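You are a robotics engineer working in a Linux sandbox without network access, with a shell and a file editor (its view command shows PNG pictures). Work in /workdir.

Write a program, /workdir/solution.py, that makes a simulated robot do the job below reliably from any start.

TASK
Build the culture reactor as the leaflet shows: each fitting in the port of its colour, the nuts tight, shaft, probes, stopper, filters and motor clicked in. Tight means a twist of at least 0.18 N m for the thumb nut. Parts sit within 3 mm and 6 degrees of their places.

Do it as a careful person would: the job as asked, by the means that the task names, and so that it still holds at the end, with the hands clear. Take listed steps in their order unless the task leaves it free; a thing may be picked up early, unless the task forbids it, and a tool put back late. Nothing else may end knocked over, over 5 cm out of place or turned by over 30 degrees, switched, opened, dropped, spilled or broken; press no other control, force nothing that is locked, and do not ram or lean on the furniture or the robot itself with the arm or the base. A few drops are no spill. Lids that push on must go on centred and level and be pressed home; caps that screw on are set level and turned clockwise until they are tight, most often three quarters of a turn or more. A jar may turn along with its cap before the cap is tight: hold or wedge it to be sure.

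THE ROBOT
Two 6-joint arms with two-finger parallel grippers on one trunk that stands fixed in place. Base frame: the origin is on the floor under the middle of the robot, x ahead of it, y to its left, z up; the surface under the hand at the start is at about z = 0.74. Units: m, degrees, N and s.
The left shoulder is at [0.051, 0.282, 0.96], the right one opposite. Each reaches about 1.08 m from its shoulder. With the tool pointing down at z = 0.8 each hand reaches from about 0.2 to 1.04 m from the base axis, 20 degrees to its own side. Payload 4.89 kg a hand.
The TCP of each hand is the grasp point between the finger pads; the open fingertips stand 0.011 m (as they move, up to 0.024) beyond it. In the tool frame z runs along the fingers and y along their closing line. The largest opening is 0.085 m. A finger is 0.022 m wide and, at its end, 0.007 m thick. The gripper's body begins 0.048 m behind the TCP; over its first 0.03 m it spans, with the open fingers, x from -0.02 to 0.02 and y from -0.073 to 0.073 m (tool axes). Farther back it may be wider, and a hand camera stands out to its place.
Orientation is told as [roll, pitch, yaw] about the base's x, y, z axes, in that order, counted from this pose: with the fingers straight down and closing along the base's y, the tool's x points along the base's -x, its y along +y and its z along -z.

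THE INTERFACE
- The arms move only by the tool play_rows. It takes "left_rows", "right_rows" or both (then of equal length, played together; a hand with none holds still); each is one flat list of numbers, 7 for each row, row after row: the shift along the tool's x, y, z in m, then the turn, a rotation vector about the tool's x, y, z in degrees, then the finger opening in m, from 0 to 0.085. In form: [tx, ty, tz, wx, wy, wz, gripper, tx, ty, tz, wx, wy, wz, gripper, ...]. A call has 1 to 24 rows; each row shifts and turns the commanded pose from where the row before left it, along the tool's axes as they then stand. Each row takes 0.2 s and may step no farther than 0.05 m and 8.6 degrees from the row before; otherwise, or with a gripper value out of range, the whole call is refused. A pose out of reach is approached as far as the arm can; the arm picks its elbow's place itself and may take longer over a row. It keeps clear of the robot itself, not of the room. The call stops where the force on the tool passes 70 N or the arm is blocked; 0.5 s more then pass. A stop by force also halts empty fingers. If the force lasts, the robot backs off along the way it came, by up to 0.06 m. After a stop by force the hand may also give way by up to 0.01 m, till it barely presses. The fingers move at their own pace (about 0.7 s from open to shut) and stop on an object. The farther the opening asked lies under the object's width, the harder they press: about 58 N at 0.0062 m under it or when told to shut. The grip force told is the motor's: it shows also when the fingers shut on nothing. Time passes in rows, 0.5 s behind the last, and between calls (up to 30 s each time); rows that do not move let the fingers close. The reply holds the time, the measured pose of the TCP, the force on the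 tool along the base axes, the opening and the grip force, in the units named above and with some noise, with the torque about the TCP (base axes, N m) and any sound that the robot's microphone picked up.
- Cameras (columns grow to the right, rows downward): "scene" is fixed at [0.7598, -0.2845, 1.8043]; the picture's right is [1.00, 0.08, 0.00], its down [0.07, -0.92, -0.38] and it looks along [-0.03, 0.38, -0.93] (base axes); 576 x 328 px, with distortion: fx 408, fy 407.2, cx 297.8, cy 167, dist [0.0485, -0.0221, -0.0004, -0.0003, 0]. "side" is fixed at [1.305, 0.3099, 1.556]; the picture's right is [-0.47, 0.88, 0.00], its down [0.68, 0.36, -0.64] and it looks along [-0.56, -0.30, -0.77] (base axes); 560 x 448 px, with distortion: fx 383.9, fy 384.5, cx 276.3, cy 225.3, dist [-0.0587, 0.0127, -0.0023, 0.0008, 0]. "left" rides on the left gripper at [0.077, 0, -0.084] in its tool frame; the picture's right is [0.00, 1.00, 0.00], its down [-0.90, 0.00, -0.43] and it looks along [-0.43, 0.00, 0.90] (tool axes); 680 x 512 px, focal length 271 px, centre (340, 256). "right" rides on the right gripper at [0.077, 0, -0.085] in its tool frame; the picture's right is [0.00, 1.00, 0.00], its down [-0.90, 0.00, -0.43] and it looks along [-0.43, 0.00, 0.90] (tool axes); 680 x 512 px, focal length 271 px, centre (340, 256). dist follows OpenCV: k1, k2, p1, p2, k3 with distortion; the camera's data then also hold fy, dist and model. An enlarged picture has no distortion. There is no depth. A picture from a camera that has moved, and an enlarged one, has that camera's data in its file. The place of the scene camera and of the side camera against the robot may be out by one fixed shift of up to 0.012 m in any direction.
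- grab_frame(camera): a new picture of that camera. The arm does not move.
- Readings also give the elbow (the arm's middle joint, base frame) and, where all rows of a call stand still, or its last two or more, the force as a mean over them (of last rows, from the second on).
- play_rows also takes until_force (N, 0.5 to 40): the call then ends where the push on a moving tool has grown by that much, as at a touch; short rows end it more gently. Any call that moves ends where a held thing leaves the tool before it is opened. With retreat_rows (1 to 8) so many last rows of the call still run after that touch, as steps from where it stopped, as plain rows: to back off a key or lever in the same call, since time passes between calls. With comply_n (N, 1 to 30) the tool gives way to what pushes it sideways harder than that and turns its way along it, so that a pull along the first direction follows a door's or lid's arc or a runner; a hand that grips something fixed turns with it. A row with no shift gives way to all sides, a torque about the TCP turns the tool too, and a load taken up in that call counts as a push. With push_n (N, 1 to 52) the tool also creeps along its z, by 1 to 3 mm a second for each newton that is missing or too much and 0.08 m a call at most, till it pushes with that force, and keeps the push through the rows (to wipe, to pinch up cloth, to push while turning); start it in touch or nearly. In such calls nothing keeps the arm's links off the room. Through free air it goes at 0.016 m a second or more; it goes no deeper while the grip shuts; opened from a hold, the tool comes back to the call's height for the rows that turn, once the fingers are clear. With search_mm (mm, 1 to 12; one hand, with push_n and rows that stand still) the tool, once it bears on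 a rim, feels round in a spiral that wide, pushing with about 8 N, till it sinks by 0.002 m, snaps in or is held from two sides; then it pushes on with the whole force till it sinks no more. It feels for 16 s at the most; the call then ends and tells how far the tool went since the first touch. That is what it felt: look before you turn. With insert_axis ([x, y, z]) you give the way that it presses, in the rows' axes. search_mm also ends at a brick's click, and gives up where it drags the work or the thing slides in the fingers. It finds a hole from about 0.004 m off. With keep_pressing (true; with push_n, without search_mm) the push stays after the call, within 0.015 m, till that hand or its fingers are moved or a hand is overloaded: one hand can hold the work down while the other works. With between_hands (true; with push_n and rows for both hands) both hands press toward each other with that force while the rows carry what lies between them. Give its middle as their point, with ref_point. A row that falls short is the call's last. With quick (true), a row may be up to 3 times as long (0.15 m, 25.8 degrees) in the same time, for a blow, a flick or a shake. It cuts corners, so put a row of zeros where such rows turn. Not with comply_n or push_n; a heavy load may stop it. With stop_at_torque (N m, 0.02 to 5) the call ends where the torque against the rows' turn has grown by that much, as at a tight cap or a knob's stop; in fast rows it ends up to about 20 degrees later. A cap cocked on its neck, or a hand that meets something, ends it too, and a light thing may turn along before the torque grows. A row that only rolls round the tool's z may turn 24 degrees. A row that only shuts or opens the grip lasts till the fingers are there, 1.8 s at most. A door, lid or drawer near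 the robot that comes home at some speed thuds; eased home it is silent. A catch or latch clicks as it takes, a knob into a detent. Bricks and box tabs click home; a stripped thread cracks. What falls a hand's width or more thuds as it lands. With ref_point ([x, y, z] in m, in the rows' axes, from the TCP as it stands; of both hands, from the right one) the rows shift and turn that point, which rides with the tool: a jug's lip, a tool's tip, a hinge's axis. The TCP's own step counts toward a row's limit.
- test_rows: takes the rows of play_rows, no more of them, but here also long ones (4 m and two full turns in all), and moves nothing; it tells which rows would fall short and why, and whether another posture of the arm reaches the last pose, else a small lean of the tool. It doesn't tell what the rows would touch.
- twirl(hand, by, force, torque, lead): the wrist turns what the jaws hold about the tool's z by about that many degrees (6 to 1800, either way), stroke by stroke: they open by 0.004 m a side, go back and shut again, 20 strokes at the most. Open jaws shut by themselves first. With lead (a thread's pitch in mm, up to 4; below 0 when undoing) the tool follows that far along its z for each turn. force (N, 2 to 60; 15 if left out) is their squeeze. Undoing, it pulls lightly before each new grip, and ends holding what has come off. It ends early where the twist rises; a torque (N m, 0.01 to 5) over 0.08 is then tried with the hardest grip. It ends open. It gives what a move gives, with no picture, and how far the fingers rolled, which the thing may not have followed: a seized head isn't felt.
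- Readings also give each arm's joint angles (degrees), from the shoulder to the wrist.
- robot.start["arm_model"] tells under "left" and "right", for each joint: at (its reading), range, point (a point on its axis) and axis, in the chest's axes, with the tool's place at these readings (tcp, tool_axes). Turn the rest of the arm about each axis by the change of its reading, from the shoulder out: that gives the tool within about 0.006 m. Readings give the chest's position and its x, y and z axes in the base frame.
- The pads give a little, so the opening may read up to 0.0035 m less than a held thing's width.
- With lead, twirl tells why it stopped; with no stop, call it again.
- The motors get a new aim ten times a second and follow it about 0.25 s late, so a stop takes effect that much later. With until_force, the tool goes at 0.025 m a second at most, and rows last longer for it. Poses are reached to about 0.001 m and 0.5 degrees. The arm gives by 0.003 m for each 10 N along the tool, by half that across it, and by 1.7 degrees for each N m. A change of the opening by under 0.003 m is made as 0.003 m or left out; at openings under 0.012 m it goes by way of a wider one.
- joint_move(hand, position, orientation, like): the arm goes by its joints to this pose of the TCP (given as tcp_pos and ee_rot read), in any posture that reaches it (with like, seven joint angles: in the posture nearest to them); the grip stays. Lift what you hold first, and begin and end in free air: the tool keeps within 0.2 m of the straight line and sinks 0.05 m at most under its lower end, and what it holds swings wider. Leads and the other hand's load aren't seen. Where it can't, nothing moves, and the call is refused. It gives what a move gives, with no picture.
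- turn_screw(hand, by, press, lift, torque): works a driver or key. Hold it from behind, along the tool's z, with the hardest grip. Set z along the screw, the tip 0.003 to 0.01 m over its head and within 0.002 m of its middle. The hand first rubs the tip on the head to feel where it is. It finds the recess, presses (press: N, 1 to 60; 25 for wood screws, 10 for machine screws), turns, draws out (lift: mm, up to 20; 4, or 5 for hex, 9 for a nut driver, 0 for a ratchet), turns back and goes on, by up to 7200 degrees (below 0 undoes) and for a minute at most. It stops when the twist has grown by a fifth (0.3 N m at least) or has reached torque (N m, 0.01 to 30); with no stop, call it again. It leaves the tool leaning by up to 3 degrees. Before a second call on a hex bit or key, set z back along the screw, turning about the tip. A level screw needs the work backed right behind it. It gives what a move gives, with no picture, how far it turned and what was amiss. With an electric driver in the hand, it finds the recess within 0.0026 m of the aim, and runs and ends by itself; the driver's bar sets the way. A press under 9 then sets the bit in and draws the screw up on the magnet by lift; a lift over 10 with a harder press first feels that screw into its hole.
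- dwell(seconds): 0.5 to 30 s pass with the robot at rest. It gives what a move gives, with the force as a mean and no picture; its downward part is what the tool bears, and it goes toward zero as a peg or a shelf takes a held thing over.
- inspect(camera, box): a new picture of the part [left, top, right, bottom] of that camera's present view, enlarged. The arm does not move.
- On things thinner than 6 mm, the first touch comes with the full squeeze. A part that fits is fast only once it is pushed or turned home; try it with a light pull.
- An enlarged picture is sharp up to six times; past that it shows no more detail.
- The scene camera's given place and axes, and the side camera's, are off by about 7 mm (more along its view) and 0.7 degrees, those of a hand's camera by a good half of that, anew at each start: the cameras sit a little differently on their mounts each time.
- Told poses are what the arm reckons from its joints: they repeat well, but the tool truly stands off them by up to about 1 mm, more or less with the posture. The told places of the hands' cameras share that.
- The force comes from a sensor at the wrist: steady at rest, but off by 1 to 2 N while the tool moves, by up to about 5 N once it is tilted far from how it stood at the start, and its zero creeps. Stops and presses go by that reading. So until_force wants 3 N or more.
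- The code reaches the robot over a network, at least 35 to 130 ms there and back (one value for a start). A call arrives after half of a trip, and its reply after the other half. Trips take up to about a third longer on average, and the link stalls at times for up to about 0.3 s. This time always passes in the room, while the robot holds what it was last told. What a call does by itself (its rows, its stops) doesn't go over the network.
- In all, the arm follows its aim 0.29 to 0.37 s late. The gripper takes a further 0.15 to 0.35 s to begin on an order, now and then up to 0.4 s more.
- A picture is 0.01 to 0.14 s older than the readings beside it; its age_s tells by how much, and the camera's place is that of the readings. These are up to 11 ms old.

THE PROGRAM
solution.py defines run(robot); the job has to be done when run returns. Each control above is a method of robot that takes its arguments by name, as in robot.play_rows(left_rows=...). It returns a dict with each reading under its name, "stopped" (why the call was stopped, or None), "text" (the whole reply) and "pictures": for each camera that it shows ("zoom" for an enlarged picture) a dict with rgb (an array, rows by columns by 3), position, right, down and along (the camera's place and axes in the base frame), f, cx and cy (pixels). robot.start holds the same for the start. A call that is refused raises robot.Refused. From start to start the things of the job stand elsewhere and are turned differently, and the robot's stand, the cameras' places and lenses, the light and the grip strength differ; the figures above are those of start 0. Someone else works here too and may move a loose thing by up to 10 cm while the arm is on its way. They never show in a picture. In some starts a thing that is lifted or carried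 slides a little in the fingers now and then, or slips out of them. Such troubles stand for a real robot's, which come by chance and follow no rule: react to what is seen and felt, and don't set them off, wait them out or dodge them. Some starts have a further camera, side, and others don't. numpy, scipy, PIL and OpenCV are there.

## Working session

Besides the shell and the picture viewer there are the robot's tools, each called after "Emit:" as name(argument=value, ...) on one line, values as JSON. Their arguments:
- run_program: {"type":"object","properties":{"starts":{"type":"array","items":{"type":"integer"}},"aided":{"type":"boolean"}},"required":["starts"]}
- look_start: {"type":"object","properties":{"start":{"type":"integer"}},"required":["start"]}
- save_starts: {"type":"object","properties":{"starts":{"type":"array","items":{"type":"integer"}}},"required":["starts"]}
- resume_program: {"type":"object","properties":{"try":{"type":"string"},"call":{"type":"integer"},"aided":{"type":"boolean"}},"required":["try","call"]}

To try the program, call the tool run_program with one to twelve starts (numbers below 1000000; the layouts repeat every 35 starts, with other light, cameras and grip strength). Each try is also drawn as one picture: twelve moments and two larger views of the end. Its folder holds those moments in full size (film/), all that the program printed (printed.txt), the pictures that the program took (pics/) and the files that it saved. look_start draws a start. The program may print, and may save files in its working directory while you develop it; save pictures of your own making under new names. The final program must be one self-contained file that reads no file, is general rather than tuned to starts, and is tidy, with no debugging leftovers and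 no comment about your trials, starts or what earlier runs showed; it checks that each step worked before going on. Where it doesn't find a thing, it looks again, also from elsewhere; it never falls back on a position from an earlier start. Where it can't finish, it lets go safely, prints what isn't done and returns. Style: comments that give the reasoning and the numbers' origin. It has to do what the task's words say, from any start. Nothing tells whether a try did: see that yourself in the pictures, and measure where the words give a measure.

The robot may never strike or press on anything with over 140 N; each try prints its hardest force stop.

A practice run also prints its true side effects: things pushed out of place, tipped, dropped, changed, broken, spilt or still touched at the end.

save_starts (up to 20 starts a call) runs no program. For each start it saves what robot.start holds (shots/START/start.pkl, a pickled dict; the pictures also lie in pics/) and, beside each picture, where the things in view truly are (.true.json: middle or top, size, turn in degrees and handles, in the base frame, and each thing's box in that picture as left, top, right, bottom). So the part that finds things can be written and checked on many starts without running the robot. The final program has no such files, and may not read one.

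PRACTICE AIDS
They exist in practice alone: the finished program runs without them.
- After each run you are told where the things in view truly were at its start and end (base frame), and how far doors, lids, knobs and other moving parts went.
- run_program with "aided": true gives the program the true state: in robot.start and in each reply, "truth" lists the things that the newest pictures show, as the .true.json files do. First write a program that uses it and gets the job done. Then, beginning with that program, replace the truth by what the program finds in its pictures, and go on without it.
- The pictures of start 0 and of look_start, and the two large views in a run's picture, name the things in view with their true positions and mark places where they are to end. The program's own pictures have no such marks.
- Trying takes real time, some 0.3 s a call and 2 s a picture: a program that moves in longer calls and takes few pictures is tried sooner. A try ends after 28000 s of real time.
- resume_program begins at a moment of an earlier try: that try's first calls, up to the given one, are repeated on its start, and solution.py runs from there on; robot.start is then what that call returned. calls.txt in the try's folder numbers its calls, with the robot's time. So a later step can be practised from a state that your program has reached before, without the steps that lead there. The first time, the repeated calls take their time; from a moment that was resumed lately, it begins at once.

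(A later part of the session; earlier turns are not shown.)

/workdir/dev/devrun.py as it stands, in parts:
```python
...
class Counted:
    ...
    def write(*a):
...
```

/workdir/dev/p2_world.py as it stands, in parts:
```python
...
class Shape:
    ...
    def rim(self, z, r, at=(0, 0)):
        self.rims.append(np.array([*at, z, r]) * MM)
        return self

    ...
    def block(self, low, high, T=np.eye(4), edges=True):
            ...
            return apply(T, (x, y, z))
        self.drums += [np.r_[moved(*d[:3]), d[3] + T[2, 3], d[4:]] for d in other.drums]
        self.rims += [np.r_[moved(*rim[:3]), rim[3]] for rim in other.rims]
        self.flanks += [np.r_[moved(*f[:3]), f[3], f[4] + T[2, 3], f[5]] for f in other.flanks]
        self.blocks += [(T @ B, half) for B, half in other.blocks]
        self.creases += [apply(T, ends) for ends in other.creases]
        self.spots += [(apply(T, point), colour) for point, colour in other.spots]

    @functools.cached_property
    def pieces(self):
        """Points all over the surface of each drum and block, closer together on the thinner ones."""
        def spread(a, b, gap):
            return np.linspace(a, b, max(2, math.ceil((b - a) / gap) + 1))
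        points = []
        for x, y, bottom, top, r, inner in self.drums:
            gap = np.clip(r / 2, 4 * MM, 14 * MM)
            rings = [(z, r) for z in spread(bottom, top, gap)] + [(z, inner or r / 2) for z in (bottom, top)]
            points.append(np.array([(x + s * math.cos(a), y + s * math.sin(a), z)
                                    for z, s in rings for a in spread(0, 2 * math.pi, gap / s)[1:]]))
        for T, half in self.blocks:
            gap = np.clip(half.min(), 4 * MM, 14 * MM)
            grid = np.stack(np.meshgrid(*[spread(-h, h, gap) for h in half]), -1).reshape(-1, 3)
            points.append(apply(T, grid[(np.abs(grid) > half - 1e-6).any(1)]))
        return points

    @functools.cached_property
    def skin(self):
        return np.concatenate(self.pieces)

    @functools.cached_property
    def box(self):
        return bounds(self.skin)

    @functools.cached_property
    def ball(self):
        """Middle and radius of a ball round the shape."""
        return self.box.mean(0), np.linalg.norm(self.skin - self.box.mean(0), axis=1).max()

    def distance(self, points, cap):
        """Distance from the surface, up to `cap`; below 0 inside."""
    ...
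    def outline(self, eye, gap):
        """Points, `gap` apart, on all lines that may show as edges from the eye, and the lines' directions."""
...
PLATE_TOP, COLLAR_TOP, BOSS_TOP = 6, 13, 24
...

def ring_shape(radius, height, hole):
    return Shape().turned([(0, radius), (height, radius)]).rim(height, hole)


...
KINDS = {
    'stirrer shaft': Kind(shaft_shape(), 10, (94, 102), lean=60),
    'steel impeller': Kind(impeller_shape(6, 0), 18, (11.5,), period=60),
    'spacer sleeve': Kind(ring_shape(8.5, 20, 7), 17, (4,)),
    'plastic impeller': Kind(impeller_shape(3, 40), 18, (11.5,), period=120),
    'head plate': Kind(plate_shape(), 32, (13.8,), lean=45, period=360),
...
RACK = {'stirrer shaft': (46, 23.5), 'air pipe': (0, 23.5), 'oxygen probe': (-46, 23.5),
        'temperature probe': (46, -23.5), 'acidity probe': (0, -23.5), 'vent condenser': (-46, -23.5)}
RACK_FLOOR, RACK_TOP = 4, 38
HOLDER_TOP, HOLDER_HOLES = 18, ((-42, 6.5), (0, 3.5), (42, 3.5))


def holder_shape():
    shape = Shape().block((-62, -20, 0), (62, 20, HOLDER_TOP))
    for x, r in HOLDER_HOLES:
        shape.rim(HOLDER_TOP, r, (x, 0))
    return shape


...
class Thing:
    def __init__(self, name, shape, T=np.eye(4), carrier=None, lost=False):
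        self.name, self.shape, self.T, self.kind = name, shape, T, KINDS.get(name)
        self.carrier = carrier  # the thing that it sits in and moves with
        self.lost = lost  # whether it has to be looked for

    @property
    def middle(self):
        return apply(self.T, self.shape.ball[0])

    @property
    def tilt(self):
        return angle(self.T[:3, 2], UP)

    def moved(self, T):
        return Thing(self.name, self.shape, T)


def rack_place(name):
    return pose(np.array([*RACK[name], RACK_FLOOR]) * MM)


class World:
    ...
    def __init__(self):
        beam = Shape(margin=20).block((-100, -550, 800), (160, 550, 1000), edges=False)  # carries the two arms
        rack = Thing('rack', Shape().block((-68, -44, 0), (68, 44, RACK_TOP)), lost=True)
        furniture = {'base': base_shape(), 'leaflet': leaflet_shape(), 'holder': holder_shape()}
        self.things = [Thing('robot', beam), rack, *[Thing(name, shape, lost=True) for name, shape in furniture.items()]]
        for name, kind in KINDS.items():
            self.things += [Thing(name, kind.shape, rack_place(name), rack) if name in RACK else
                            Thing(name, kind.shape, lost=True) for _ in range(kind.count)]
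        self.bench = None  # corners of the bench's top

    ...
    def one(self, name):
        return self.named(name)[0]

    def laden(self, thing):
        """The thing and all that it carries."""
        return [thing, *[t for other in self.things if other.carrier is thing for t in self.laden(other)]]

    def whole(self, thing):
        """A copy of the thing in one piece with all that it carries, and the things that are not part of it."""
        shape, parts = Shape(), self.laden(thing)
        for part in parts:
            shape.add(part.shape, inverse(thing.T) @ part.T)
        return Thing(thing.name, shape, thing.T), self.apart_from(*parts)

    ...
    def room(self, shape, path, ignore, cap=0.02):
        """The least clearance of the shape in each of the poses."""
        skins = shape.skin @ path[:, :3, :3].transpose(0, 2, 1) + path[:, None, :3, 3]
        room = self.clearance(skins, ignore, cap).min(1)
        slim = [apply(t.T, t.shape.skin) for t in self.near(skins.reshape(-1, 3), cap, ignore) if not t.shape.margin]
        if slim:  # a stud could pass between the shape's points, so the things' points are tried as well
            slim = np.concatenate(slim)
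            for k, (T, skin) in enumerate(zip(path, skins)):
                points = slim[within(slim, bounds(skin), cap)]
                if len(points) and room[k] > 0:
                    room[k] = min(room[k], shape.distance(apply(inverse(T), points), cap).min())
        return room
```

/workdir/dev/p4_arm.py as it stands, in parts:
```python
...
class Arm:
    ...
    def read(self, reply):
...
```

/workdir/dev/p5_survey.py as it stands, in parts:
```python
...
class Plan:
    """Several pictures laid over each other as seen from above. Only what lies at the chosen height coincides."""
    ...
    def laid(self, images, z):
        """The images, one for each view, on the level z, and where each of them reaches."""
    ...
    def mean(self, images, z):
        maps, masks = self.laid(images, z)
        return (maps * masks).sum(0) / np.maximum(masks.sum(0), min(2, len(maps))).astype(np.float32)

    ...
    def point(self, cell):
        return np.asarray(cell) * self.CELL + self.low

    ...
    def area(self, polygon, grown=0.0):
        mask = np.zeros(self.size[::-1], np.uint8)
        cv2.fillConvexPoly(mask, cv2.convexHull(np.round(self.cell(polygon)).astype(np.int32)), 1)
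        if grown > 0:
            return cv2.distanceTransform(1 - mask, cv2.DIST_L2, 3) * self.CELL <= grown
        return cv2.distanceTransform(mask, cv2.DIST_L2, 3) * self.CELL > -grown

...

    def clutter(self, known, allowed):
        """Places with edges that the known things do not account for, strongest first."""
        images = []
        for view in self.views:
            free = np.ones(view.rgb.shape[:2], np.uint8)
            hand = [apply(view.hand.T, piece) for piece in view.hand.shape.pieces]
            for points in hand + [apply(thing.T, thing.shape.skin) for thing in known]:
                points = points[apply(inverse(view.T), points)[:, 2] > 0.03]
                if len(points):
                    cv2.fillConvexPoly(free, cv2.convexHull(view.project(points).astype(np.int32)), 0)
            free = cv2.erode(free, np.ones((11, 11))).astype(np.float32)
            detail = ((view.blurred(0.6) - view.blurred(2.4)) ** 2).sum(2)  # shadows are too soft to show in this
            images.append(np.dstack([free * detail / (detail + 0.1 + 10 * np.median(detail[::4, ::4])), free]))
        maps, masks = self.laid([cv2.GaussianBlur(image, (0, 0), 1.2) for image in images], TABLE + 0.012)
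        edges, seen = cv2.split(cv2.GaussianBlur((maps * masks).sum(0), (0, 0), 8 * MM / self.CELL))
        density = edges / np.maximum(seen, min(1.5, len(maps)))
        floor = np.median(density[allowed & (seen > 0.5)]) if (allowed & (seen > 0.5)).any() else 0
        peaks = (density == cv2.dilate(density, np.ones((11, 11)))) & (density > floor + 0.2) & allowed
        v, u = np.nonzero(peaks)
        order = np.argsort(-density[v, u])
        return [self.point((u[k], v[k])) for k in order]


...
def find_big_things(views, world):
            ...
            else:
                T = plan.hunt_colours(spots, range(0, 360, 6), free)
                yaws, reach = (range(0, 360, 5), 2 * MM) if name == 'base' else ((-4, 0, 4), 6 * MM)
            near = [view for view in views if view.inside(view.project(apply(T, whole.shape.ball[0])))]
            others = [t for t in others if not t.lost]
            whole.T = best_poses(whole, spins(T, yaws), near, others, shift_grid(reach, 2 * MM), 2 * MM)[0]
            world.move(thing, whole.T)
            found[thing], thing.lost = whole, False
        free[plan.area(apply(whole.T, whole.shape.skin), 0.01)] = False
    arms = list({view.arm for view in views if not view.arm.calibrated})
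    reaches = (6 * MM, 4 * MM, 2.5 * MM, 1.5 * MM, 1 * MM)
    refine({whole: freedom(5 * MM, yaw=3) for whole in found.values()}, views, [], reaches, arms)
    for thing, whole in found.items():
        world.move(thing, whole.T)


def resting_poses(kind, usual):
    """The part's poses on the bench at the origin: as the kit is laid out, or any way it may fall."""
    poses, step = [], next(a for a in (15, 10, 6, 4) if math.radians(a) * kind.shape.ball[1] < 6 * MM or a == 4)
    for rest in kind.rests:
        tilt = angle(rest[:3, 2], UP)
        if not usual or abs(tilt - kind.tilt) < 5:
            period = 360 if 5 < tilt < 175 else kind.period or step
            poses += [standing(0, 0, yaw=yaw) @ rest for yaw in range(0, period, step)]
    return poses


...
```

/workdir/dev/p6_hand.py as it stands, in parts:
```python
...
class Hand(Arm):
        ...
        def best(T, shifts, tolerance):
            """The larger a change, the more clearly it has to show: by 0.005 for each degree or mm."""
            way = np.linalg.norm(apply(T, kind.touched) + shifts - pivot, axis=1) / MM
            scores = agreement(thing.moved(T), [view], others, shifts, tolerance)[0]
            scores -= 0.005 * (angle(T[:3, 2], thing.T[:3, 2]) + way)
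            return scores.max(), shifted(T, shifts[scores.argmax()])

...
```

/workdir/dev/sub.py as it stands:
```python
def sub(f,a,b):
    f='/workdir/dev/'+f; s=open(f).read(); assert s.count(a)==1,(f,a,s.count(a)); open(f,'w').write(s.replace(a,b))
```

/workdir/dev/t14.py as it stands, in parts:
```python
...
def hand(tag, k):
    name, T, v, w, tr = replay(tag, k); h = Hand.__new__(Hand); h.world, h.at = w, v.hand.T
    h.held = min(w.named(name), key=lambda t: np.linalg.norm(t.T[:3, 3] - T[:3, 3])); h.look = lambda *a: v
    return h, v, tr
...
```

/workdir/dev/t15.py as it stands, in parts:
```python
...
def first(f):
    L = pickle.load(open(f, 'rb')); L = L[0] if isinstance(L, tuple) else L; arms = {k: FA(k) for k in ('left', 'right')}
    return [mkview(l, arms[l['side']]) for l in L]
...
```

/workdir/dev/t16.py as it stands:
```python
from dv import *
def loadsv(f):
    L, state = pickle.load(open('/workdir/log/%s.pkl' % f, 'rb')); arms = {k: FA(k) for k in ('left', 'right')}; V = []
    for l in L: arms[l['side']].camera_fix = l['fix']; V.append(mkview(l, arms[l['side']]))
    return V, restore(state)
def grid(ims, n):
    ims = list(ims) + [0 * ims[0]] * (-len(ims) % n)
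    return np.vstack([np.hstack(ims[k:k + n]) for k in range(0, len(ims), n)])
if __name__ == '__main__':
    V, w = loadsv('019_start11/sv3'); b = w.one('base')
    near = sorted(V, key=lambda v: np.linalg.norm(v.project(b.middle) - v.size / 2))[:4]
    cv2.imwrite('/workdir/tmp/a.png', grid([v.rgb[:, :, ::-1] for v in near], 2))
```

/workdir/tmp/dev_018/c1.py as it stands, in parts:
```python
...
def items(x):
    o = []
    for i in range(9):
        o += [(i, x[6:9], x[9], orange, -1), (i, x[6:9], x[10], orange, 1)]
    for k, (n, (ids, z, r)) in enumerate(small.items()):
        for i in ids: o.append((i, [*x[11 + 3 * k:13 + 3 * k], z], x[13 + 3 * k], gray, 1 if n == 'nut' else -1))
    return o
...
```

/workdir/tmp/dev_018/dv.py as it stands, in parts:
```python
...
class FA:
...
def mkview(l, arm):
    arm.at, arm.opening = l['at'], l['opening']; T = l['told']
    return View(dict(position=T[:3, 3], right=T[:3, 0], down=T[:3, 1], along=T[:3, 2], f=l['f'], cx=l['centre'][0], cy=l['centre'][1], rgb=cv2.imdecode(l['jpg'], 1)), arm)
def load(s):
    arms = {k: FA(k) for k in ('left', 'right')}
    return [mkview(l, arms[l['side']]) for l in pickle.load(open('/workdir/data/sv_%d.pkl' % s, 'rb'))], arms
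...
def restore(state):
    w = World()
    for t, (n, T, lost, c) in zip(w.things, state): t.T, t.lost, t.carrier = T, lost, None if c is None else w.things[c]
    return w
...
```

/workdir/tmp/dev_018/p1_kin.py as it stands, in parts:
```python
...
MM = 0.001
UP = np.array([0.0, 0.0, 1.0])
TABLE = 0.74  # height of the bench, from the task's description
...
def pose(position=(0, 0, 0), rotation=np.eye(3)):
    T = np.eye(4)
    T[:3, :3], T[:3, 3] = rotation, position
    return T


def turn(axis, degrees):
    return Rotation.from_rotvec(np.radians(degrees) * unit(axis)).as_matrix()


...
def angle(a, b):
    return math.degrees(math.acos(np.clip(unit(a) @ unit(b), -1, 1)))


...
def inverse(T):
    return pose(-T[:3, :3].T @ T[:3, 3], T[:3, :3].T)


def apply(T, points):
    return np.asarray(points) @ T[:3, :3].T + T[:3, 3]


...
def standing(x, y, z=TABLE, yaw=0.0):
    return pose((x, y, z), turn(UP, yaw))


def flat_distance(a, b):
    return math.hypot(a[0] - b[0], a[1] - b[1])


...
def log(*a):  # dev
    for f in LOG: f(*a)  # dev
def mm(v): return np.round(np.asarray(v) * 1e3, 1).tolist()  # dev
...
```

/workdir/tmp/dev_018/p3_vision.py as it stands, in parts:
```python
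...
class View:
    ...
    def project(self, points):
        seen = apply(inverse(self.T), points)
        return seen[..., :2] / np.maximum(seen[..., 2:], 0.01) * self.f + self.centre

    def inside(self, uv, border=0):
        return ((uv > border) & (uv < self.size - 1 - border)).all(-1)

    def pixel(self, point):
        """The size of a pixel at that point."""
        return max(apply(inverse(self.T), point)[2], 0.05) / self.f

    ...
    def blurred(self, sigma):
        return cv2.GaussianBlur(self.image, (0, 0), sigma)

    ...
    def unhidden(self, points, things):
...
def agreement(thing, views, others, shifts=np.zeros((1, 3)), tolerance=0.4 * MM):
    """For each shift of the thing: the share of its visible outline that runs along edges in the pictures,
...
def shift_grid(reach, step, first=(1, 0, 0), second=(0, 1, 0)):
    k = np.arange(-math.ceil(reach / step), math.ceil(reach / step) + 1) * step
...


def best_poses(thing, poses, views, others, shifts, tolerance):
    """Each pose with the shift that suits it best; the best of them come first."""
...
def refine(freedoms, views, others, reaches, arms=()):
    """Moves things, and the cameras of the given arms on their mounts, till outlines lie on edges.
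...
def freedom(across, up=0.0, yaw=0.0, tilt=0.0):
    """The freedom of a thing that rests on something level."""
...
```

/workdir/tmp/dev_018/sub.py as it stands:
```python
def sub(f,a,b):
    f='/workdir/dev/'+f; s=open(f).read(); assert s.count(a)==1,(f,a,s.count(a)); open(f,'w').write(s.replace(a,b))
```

```bash
cd /workdir/dev; mkdir -p bak1; cp p?_*.py bak1/; cat > ed1.py <<'E'
from sub import sub
f = 'p2_world.py'
sub(f, '''def holder_shape():
    shape = Shape().block((-62, -20, 0), (62, 20, HOLDER_TOP))
''', '''SHELVES = {'base': 20, 'head plate': PLATE_TOP, 'rack': RACK_TOP, 'holder': HOLDER_TOP}  # tops that a part can lie on


def rack_shape():
    shape = Shape().block((-68, -44, 0), (68, 44, RACK_TOP))
    for name, at in RACK.items():
        shape.rim(RACK_TOP, 5.5 if name == 'stirrer shaft' else 6.5, at)
    return shape


def holder_shape():
    shape = Shape().block((-62, -20, 0), (62, 20, HOLDER_TOP))
''')
sub(f, '''(0, 3.5), (42, 3.5))


SHELVES''', '''(0, 3.5), (42, 3.5))
SHELVES''')
sub(f, '''        rack = Thing('rack', Shape().block((-68, -44, 0), (68, 44, RACK_TOP)), lost=True)
''', '''        rack = Thing('rack', rack_shape(), lost=True)
''')
sub(f, '''    def moved(self, T):
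        return Thing''', '''    @property
    def skin(self):
        return apply(self.T, self.shape.skin)

    @property
    def shelf(self):
        """Points all over its broad top."""
        return self.skin[np.abs(self.shape.skin[:, 2] - SHELVES[self.name] * MM) < 0.1 * MM]

    def moved(self, T):
        return Thing''')
sub(f, '''    def laden(self, thing):''', '''    def shelves(self):
        """The bench and the other level tops, each as points that span it."""
        return [np.c_[self.bench, [TABLE] * 4], *[t.shelf for t in self.things if t.name in SHELVES and not t.lost]]

    def laden(self, thing):''')
sub(f, "slim = [apply(t.T, t.shape.skin) for t", "slim = [t.skin for t")

f = 'p5_survey.py'
s = open(f).read()
a, b = s.index('    def clutter(self'), s.index("BIG = (")
s = s[:a] + '''    def clutter(self, known, shelves):
        """Places on the shelves with edges that the known things do not account for, strongest first."""
        images, places = [], []
        for view in self.views:
            plain = plain_parts(view, known)
            detail = ((view.blurred(0.6) - view.blurred(2.4)) ** 2).sum(2)  # shadows are too soft to show in this
            image = np.dstack([plain * detail / (detail + 0.1 + 10 * np.median(detail[::4, ::4])), plain])
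            images.append(cv2.GaussianBlur(image, (0, 0), 1.2))
        for shelf in shelves:
            z, allowed = shelf[0, 2], self.area(shelf, -0.012 if shelf is shelves[0] else 0)
            maps, masks = self.laid(images, z + 0.012)
            edges, seen = cv2.split(cv2.GaussianBlur((maps * masks).sum(0), (0, 0), 8 * MM / self.CELL))
            density = edges / np.maximum(seen, 1.5)
            if shelf is shelves[0]:
                floor = np.median(density[allowed & (seen > 0.5)])
            peaks = (density == cv2.dilate(density, np.ones((11, 11)))) & (density > floor + 0.15) & allowed
            places += [(density[v, u] - floor, np.r_[self.point((u, v)), z]) for v, u in np.argwhere(peaks)]
        self.strengths = sorted([round(float(s), 2) for s, _ in places], reverse=True)  # dev
        return [place for _, place in sorted(places, key=lambda place: -place[0])]


def plain_parts(view, known):
    """Where the picture ought to show no edges: beside the known things and on their broad tops."""
    plain = np.ones(view.rgb.shape[:2], np.uint8)

    def paint(points, value):
        points = points[apply(inverse(view.T), points)[:, 2] > 0.03]
        if len(points):
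            cv2.fillConvexPoly(plain, cv2.convexHull(view.project(points).astype(np.int32)), value)
    for thing in sorted(known, key=lambda thing: thing.skin[:, 2].max()):
        paint(thing.skin, 0)
        if thing.name in SHELVES:
            paint(thing.shelf, 1)
            holes = [shift_grid(r, r / 4) + (x, y, z) for x, y, z, r in thing.shape.rims]
            for points in holes + [p for p in thing.shape.pieces if p[:, 2].max() > (SHELVES[thing.name] + 1) * MM]:
                paint(apply(thing.T, points), 0)
    for points in view.hand.shape.pieces:
        paint(apply(view.hand.T, points), 0)
    return cv2.erode(plain, np.ones((11, 11))).astype(np.float32)


''' + s[b:]
s = s.replace("plan.area(apply(whole.T, whole.shape.skin), 0.01)", "plan.area(whole.skin, 0.01)")
a = s.index('def resting_poses(')
s = s[:a] + '''def poses_on(place, kind, tilts):
    """The part's poses with its middle over the place and its lowest point on that level: for each tilt of its
    axis, turned all round in steps that move its outline by some 6 mm."""
    step = next(a for a in (15, 10, 6, 4) if math.radians(a) * kind.shape.ball[1] < 6 * MM or a == 4)
    corners, poses = kind.shape.outline(UP, 2 * MM)[0], []
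    for tilt in tilts:
        upright = not 5 < tilt < 175
        for spin in range(0, 1 if upright else kind.period or 1, 20):
            R = turn((0, 1, 0), tilt) @ turn(UP, spin)
            rest = pose((-R[0, 2] * kind.length / 2, 0, -(corners @ R[2]).min()), R)
            poses += [standing(*place, yaw) @ rest for yaw in range(0, kind.period or step if upright else 360, step)]
    return poses


def nearest_views(views, point, others, count):
    """The views that show the point best."""
    def shows(view):
        return view.inside(view.project(point), 0.025 / view.pixel(point)) and view.unhidden(point[None], others)[0]
    return sorted(filter(shows, views), key=lambda view: angle(view.T[:3, 3] - point, UP))[:count]


def evidence(thing, views, others):
    """How much speaks for a part: what its agreement has over that of a wrong part on the same spot, weighted by
    the length of its outline."""
    score, length = agreement(thing, views, others, tolerance=0.6 * MM)
    return (score[0] - 0.25) * math.sqrt(length)


def fit_part(name, poses, views, others, reach, leaning=False):
    """The part in the best of the poses, shifted by up to `reach`. A rough fit may favour the wrong tilt, so the
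    best poses of each tilt are refined. A leaning part may also tilt further and lie higher."""
    model, trials = Thing(name, KINDS[name].shape, poses[0]), []
    step = max(1.5 * MM, reach / 16)
    for _, group in itertools.groupby(poses, lambda T: round(T[2, 2], 3)):
        group = list(group)
        for T in best_poses(model, group, views, others, shift_grid(reach, step), 0.8 * step)[:min(len(group) // 8 + 1, 4)]:
            trials.append(model.moved(T))
            room = freedom(2 * MM, 3 * MM, 6, 6) if leaning else freedom(2 * MM, yaw=6)
            refine({trials[-1]: room}, views, others, (3 * MM, 2 * MM, 1 * MM) if leaning else (2 * MM, 1 * MM))
    return max(trials, key=lambda trial: evidence(trial, views, others))


def holes_for(thing, world):
    """The holes that the part could stand in: what they are in, and its pose there."""
    rack, holder = world.one('rack'), world.one('holder')
    if thing.name == 'filter':  # on its cone, 10 mm from its end
        return [(holder, holder.T @ pose(np.array([x, 0, HOLDER_TOP - 10]) * MM)) for x, _ in HOLDER_HOLES]
    return [(rack, rack.T @ rack_place(name)) for name in RACK if thing.name in RACK]


def find_small_parts(views, world, loose):
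    """Checks the loose parts, and looks for those that are lost: where they last were, in holes, and on the bench
    as the kit is laid out. Gives those that it found, and the places with edges that are still unexplained."""
    def trial(name, poses, point, reach, carrier=None):
        others = [t for t in known if t.name != name or flat_distance(t.middle, point) > reach]
        near = nearest_views(views, point, others, 3)
        seen = fit_part(name, poses, near, others, reach)
        seen.carrier = carrier
        return evidence(seen, near, others), seen

    def in_place(thing, carrier, T):
        return trial(thing.name, [T], thing.moved(T).middle + thing.shape.ball[1] * UP, 3 * MM, carrier)
    known = [t for t in world.things[1:] if not t.lost and t not in loose]
    for thing in loose:
        thing.lost = thing.lost or in_place(thing, None, thing.T)[0] < 0.03
    wanted, known, plan = [t for t in world.things if t.lost], [t for t in world.things[1:] if not t.lost], Plan(views)
    trials = [in_place(t, *where) for t in wanted for where in [(t.carrier, t.T), *holes_for(t, world)]]
    for place, name in itertools.product(plan.clutter(known, world.shelves()[:1])[:30], {t.name for t in wanted}):
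        kind = KINDS[name]
        poses = poses_on(place, kind, [87 if name in RACK else kind.tilt])
        trials.append(trial(name, poses, place + 0.012 * UP, max(16 * MM, kind.length / 2)))
    trials = sorted([trial for trial in trials if trial[0] > 0.03], key=lambda trial: -trial[0])

    @functools.cache
    def apart(a, b):
        return a.shape.distance(apply(inverse(a.T), b.middle[None]), 0.01)[0] > 8 * MM

    def consistent(first):
        chosen = []
        for gain, seen in [first, *trials]:
            missing = sum(t.name == seen.name for t in wanted) - sum(t.name == seen.name for _, t in chosen)
            if missing and all(apart(other, seen) for _, other in chosen):
                chosen.append((gain, seen))
        return chosen
    # The hub of an impeller may fit the sleeve better than the sleeve does, so it is the sum that counts.
    for gain, seen in max(map(consistent, trials), key=lambda chosen: sum(gain for gain, _ in chosen), default=[]):
        thing = next(t for t in wanted if t.lost and t.name == seen.name)
        thing.T, thing.carrier, thing.lost = seen.T, seen.carrier, False
        log('  found', thing.name, mm(thing.middle), 'tilt %.0f gain %.3f' % (thing.tilt, gain))  # dev
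    return [t for t in wanted if not t.lost]
'''
open(f, 'w').write(s)
sub(f, "as the kit is laid out. Gives those that it found, and the places with edges that are still unexplained.", "as the kit is laid out. Gives those that it found.")
sub(f, '''        others = [t for t in known if t.name != name or flat_distance(t.middle, point) > reach]
        near = nearest_views(views, point, others, 3)
        seen = fit_part(name, poses, near, others, reach)
        seen.carrier = carrier
        return evidence(seen, near, others), seen
''', '''        near = nearest_views(views, point, known, 3)
        seen = fit_part(name, poses, near, known, reach)
        seen.carrier = carrier
        return evidence(seen, near, known), seen
''')
f = 'p2_world.py'
s = open(f).read()
a, b = s.index('    @functools.cached_property\n    def rests'), s.index('def ring_shape')
s = s[:a] + '''    @functools.cached_property
    def rests(self):
        """The tilts of its axis in which it stays on a level top: on each side of its profile's hull that it
        would have to be tipped off by 10 degrees or more."""
        drums = np.array(self.shape.drums)
        weights = (drums[:, 3] - drums[:, 2]) * drums[:, 4] ** 2
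        centre = np.array([0, np.average(drums[:, 2:4].mean(1), weights=weights)])
        corners = np.array([(side * r, z) for _, _, *ends, r, _ in drums for z in ends for side in (1, -1)])
        hull, tilts = ConvexHull(corners), []
        for ends, (across, along, offset) in zip(hull.simplices, hull.equations):
            height = -(centre[1] * along + offset)
            spread = (corners[ends] - centre) @ (along, -across)
            if across > -1e-6 and min(spread.max(), -spread.min()) > height * math.tan(math.radians(10)):
                tilts.append(abs(math.degrees(math.atan2(across, -along))))
        return sorted(tilts, key=lambda tilt: abs(tilt - 90))


''' + s[b:]
open(f, 'w').write(s)
sub('p5_survey.py', "[87 if name in RACK else kind.tilt]", "kind.rests[:1] if name in RACK else [kind.tilt]")
E
./py ed1.py; cat > t17.py <<'E'
"""unexplained places in later surveys and in the fallen sets"""
from t16 import *
import glob
cv2.setNumThreads(1)
def benchof(tag):
    V, _ = loadsv(tag + '/sv1'); return Plan(V).bench()
def fallen(s):
    L, state, bench, tr = pickle.load(open('/workdir/data/fallen_020_start%d.pkl' % s, 'rb')); arms = {k: FA(k) for k in ('left', 'right')}; V = []
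    for l in L: arms[l['side']].camera_fix = l['fix']; V.append(mkview(l, arms[l['side']]))
    w = restore(state); w.bench = bench; return V, w
if __name__ == '__main__':
    for f in ['019_start11/sv3', '019_start7/sv2', '019_start7/sv9', '019_start8/sv2', '019_start8/sv8', '018_start9/sv2', '018_start3/sv2', '018_start0/sv2', '019_start2/sv2', '019_start5/sv2']:
        try: V, w = loadsv(f)
        except FileNotFoundError: continue
        w.bench = benchof(f.split('/')[0]); p = Plan(V); t0 = time.process_time()
        P = p.clutter([t for t in w.things[1:] if not t.lost], w.shelves())
        print(f, [t.name for t in w.things if t.lost], '%.1fs' % (time.process_time() - t0), [(s, np.round(q * 1e3).astype(int).tolist()) for s, q in zip(p.strengths, P)], 'base', mm(w.one('base').middle[:2]))
    V, w = loadsv('019_start11/sv3'); b = w.one('base')
    near = sorted(V, key=lambda v: np.linalg.norm(v.project(b.middle) - v.size / 2))[:3:2]
    cv2.imwrite('/workdir/tmp/a.png', grid([(v.rgb[:, :, ::-1] * (.45 + .55 * plain_parts(v, [t for t in w.things[1:] if not t.lost]))[..., None]).astype(np.uint8) for v in near], 2))
E
./py t17.py
```

```text
019_start11/sv3 [] 0.8s [(0.45, [798, 46, 740]), (0.41, [873, 88, 740]), (0.39, [918, 118, 740]), (0.34, [1311, 343, 740]), (0.33, [876, 91, 760]), (0.33, [783, 67, 760]), (0.33, [747, 118, 740]), (0.32, [909, 115, 760]), (0.32, [816, 85, 856]), (0.3, [747, 115, 760]), (0.29, [723, 148, 760]), (0.29, [789, 28, 778]), (0.28, [894, 205, 760]), (0.28, [891, 214, 740]), (0.27, [720, 85, 758]), (0.27, [819, -23, 740]), (0.26, [807, 7, 740]), (0.25, [720, 97, 740]), (0.25, [810, -29, 778]), (0.24, [864, 247, 740]), (0.23, [858, 112, 856]), (0.23, [888, 178, 856]), (0.22, [663, 10, 740]), (0.22, [804, -59, 740]), (0.22, [861, 247, 760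]), (0.22, [720, 70, 740]), (0.21, [762, -77, 740]), (0.21, [759, -68, 778]), (0.2, [651, 7, 758]), (0.2, [729, 10, 740]), (0.19, [687, -11, 778]), (0.18, [726, 1, 778]), (0.17, [684, 37, 758]), (0.16, [714, -89, 778])] base [820.6, 158.4]
019_start7/sv2 [] 0.7s [(0.44, [864, 145, 856]), (0.37, [735, 175, 856]), (0.36, [831, 259, 856]), (0.33, [792, 94, 740]), (0.31, [741, 145, 740]), (0.28, [903, 235, 740]), (0.26, [642, 169, 740]), (0.26, [900, 232, 760]), (0.25, [732, 157, 760]), (0.25, [861, 205, 740]), (0.25, [639, 166, 758]), (0.25, [747, 88, 778]), (0.25, [855, 214, 760]), (0.22, [873, 184, 856]), (0.21, [750, 94, 740]), (0.2, [702, 184, 760]), (0.2, [876, 259, 740]), (0.2, [708, -26, 740]), (0.19, [591, 82, 740]), (0.19, [924, 277, 740]), (0.19, [585, 82, 758]), (0.19, [621, 112, 740]), (0.18, [849, 265, 740]), (0.18, [618, 112, 758]), (0.18, [741, 16, 740]), (0.17, [846, 262, 760]), (0.17, [705, -20, 778]), (0.17, [768, 49, 740]), (0.16, [885, 370, 740]), (0.16, [828, 373, 740]), (0.16, [933, 166, 740]), (0.16, [915, 322, 740]), (0.16, [723, 1, 778]), (0.15, [747, 250, 740])] base [817.1, 192.0]
019_start7/sv9 ['thumb nut'] 0.5s [(0.29, [750, 100, 740]), (0.27, [879, 211, 740]), (0.26, [840, 289, 740]), (0.26, [903, 229, 760]), (0.26, [870, 220, 760]), (0.26, [837, 289, 760]), (0.26, [735, 235, 740]), (0.25, [909, 220, 740]), (0.24, [855, 142, 856]), (0.24, [750, 28, 740]), (0.24, [768, 64, 778]), (0.21, [831, 76, 760]), (0.21, [741, 97, 778]), (0.21, [645, 169, 740]), (0.21, [831, 253, 856]), (0.2, [729, 13, 778]), (0.2, [804, 79, 740]), (0.2, [750, 247, 760]), (0.2, [906, 178, 740]), (0.2, [714, -23, 740]), (0.19, [639, 166, 758]), (0.19, [897, 172, 760]), (0.18, [831, 76, 740]), (0.18, [744, 169, 856]), (0.17, [705, -20, 778]), (0.17, [642, 1, 740]), (0.17, [648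, 139, 740]), (0.16, [561, 79, 740]), (0.16, [558, 85, 758]), (0.16, [915, 253, 740])] base [816.7, 191.9]
019_start8/sv2 ['drive coupling'] 0.8s [(0.48, [780, 193, 856]), (0.4, [915, 283, 760]), (0.37, [879, 265, 856]), (0.36, [771, 310, 856]), (0.36, [924, 292, 740]), (0.33, [858, 214, 740]), (0.3, [882, 202, 760]), (0.29, [852, 208, 760]), (0.29, [708, 178, 740]), (0.28, [816, 193, 760]), (0.28, [708, 169, 758]), (0.27, [792, 286, 760]), (0.27, [885, 202, 740]), (0.26, [810, 358, 740]), (0.25, [717, 139, 740]), (0.25, [789, 280, 740]), (0.24, [918, 235, 740]), (0.23, [762, 52, 778]), (0.23, [777, 367, 760]), (0.23, [690, 109, 740]), (0.23, [849, 148, 740]), (0.22, [663, 82, 740]), (0.22, [864, 340, 740]), (0.22, [804, 190, 740]), (0.22, [858, 337, 760]), (0.22, [870, 166, 760]), (0.21, [771, 49, 740]), (0.21, [684, 109, 758]), (0.21, [909, 316, 760]), (0.19, [648, 76, 758]), (0.19, [699, -56, 740]), (0.19, [699, -44, 778]), (0.18, [726, -26, 778]), (0.17, [756, 4, 778]), (0.17, [756, -8, 740]), (0.17, [780, 325, 760]), (0.17, [759, 181, 740]), (0.16, [780, 178, 740]), (0.16, [762, 181, 760]), (0.16, [714, 82, 740]), (0.15, [711, 73, 778])] base [815.2, 259.2]
019_start8/sv8 ['drive coupling'] 0.7s [(0.41, [783, 193, 856]), (0.39, [924, 313, 740]), (0.37, [798, 364, 740]), (0.37, [876, 268, 856]), (0.37, [912, 268, 760]), (0.36, [915, 316, 760]), (0.36, [1149, -29, 740]), (0.35, [795, 361, 760]), (0.34, [891, 217, 740]), (0.31, [888, 214, 760]), (0.31, [915, 274, 740]), (0.3, [819, 214, 760]), (0.3, [834, 202, 740]), (0.3, [780, 313, 856]), (0.27, [711, 172, 740]), (0.26, [846, 250, 740]), (0.26, [837, 241, 760]), (0.26, [711, 169, 758]), (0.25, [837, 346, 760]), (0.23, [717, 139, 740]), (0.23, [834, 349, 740]), (0.21, [669, 85, 740]), (0.21, [798, 166, 740]), (0.21, [690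, 109, 740]), (0.21, [792, 172, 760]), (0.21, [876, 175, 740]), (0.2, [801, 322, 740]), (0.2, [696, -56, 740]), (0.19, [798, 319, 760]), (0.18, [648, 76, 758]), (0.18, [684, 109, 758]), (0.18, [645, -14, 740]), (0.18, [687, -50, 778]), (0.17, [756, 4, 778]), (0.16, [762, 52, 778]), (0.16, [771, 4, 740]), (0.15, [630, 112, 740]), (0.15, [642, -5, 778]), (0.15, [777, 28, 778]), (0.15, [744, 310, 740]), (0.15, [747, 313, 760])] base [815.2, 259.2]
018_start9/sv2 [] 0.7s [(0.34, [747, -56, 740]), (0.32, [675, -35, 856]), (0.29, [738, -59, 760]), (0.27, [636, 55, 740]), (0.26, [534, -152, 740]), (0.26, [483, -131, 740]), (0.26, [630, -38, 740]), (0.26, [633, 25, 740]), (0.25, [720, -26, 856]), (0.25, [642, 103, 740]), (0.25, [678, -47, 740]), (0.25, [687, 100, 856]), (0.24, [726, -35, 760]), (0.23, [675, -47, 760]), (0.23, [510, 52, 758]), (0.22, [633, -44, 760]), (0.22, [411, -2, 740]), (0.22, [513, -134, 778]), (0.22, [765, 112, 740]), (0.22, [468, -116, 778]), (0.21, [456, 4, 740]), (0.21, [636, 49, 760]), (0.21, [642, 97, 760]), (0.21, [732, 82, 856]), (0.21, [513, 55, 740]), (0.2, [537, -149, 778]), (0.2, [414, 4, 758]), (0.19, [492, 19, 758]), (0.19, [495, 16, 740]), (0.19, [459, 10, 758]), (0.18, [690, 121, 740]), (0.17, [690, 121, 760]), (0.17, [765, -11, 856]), (0.16, [486, -44, 778]), (0.15, [438, 46, 740]), (0.15, [600, -89, 778])] base [723.4, 30.2]
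018_start0/sv2 [] 0.7s [(0.67, [1188, 202, 740]), (0.66, [1188, 247, 740]), (0.66, [1188, 166, 740]), (0.66, [1188, 292, 740]), (0.38, [684, -2, 740]), (0.38, [633, 4, 740]), (0.37, [747, -2, 740]), (0.36, [633, 4, 760]), (0.34, [465, -59, 740]), (0.34, [516, -50, 740]), (0.34, [468, -53, 778]), (0.34, [558, 97, 740]), (0.34, [555, 94, 758]), (0.32, [681, -2, 760]), (0.32, [627, 49, 740]), (0.31, [513, -47, 778]), (0.31, [417, -65, 740]), (0.31, [630, 82, 740]), (0.31, [426, -59, 778]), (0.3, [636, 52, 856]), (0.3, [516, 94, 758]), (0.3, [630, 169, 740]), (0.29, [516, 94, 740]), (0.28, [474, 94, 758]), (0.28, [474, 94, 740]), (0.28, [774, 70, 856]), (0.28, [630, 157, 760]), (0.27, [744, -2, 760]), (0.27, [798, 58, 740]), (0.27, [630, 49, 760]), (0.27, [684, 31, 856]), (0.26, [795, 13, 760]), (0.25, [630, 106, 760]), (0.24, [414, 7, 778]), (0.23, [561, 130, 740]), (0.23, [723, 34, 856]), (0.22, [801, 163, 740]), (0.22, [795, 55, 760]), (0.22, [702, 178, 740]), (0.22, [564, 124, 758]), (0.21, [462, 16, 778]), (0.21, [798, 142, 760]), (0.21, [516, 28, 740]), (0.21, [510, 25, 778]), (0.21, [396, -8, 740]), (0.21, [468, 31, 740]), (0.2, [786, -131, 740]), (0.2, [411, 16, 740]), (0.2, [699, 178, 760]), (0.19, [516, 133, 740]), (0.19, [474, 133, 740]), (0.18, [516, 130, 758]), (0.17, [777, -230, 740]), (0.17, [471, 130, 758]), (0.17, [834, -125, 740]), (0.17, [774, -188, 740]), (0.16, [918, -122, 740])] base [712.6, 86.5]
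019_start5/sv2 [] 0.8s [(0.28, [894, 205, 856]), (0.28, [879, 109, 740]), (0.26, [684, 121, 758]), (0.25, [678, 136, 740]), (0.24, [789, 22, 778]), (0.24, [789, 1, 740]), (0.23, [756, -29, 740]), (0.23, [684, 106, 740]), (0.22, [753, 70, 778]), (0.22, [747, -23, 778]), (0.21, [789, 127, 740]), (0.2, [759, 76, 740]), (0.19, [837, 118, 760]), (0.18, [951, 220, 740]), (0.17, [714, -53, 778]), (0.17, [741, 142, 760]), (0.17, [786, 130, 760]), (0.16, [699, 43, 740]), (0.16, [651, 76, 758]), (0.15, [756, 229, 740])] base [839.5, 210.1]
```

View /workdir/tmp/a.png

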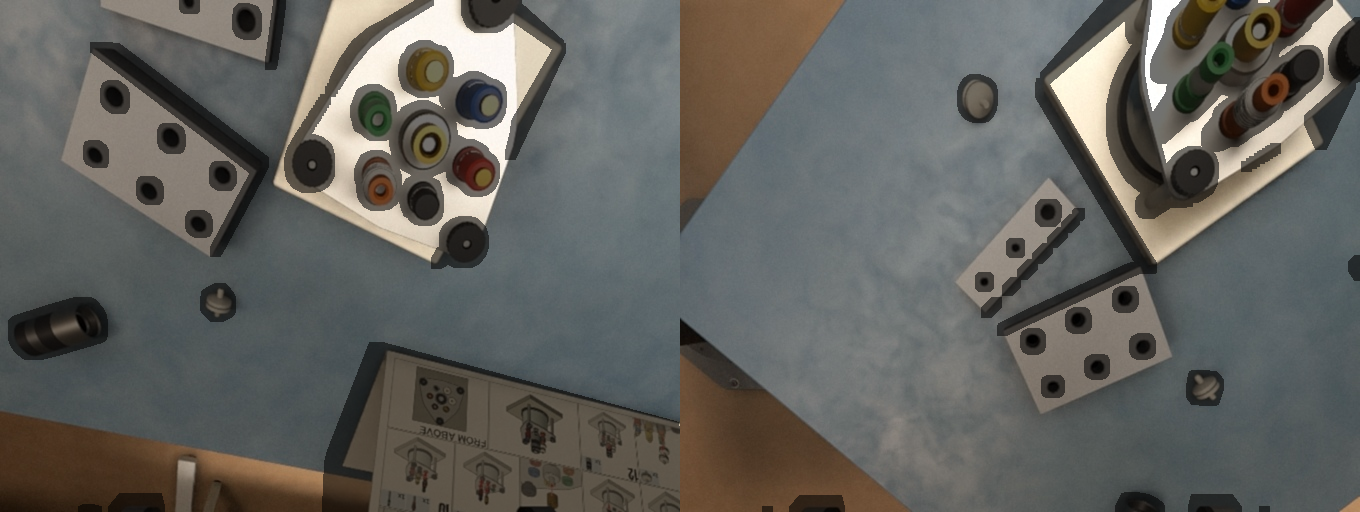

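```bash
cd /workdir/dev; cat > ed.py <<'E'
from sub import sub
f = 'p5_survey.py'
sub(f, '''            cv2.fillConvexPoly(plain, cv2.convexHull(view.project(points).astype(np.int32)), value)
''', '''            hull = cv2.convexHull(view.project(points).astype(np.int32))
            cv2.polylines(cv2.fillConvexPoly(plain, hull, value), [hull], True, 0, 3)
''')
E
./py ed.py; sed -i 's/for s, q in zip(p.strengths, P)\]/for s, q in zip(p.strengths[:5], P)], len(P)/' t17.py; ./py t17.py
```

```text
019_start11/sv3 [] 0.7s [(0.31, [1311, 343, 740])] 1 base [820.6, 158.4]
019_start7/sv2 [] 0.7s [(0.36, [861, 148, 856]), (0.33, [828, 256, 856]), (0.26, [903, 241, 740]), (0.25, [897, 229, 760]), (0.23, [858, 202, 740])] 7 base [817.1, 192.0]
019_start7/sv9 ['thumb nut'] 0.5s [(0.24, [873, 211, 740]), (0.23, [867, 217, 760]), (0.18, [906, 178, 740]), (0.17, [825, 253, 856]), (0.17, [897, 172, 760])] 5 base [816.7, 191.9]
019_start8/sv2 ['drive coupling'] 0.7s [(0.41, [789, 196, 856]), (0.33, [777, 310, 856]), (0.25, [789, 286, 760]), (0.24, [849, 226, 740]), (0.23, [792, 280, 740])] 11 base [815.2, 259.2]
019_start8/sv8 ['drive coupling'] 0.7s [(0.4, [786, 196, 856]), (0.39, [1146, -32, 740]), (0.28, [780, 310, 856]), (0.25, [849, 250, 740]), (0.25, [840, 241, 760])] 15 base [815.2, 259.2]
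018_start9/sv2 [] 0.7s [] 0 base [723.4, 30.2]
018_start0/sv2 [] 0.7s [(0.67, [1188, 202, 740]), (0.66, [1188, 247, 740]), (0.66, [1188, 166, 740]), (0.66, [1188, 292, 740]), (0.19, [708, 7, 740])] 7 base [712.6, 86.5]
019_start5/sv2 [] 0.7s [] 0 base [839.5, 210.1]
```

```bash
cd /workdir/dev; cat > t18.py <<'E'
from t17 import *
ims = []
for f in ['019_start8/sv8', '019_start7/sv2', '018_start0/sv2']:
    V, w = loadsv(f); w.bench = benchof(f.split('/')[0]); print(mm(w.bench)); b = w.one('base')
    c = b.middle if 'start0' not in f else np.array([1.188, .22, .74])
    v = sorted(V, key=lambda v: np.linalg.norm(v.project(c) - v.size / 2))[0]
    im = (v.rgb[:, :, ::-1] * (.45 + .55 * plain_parts(v, [t for t in w.things[1:] if not t.lost]))[..., None]).astype(np.uint8)
    u = np.clip(v.project(c).astype(int), 200, v.size - 200); ims.append(im[u[1] - 200:u[1] + 200, u[0] - 200:u[0] + 200])
cv2.imwrite('/workdir/tmp/a.png', np.hstack(ims))
E
./py t18.py
```

```text
[[304.5, 92.5], [796.5, -399.5], [1441.5, 245.5], [949.5, 737.5]]
[[232.5, 92.5], [724.5, -399.5], [1360.5, 236.5], [868.5, 728.5]]
[[234.0, -347.0], [1200.0, -347.0], [1200.0, 349.0], [234.0, 349.0]]
```

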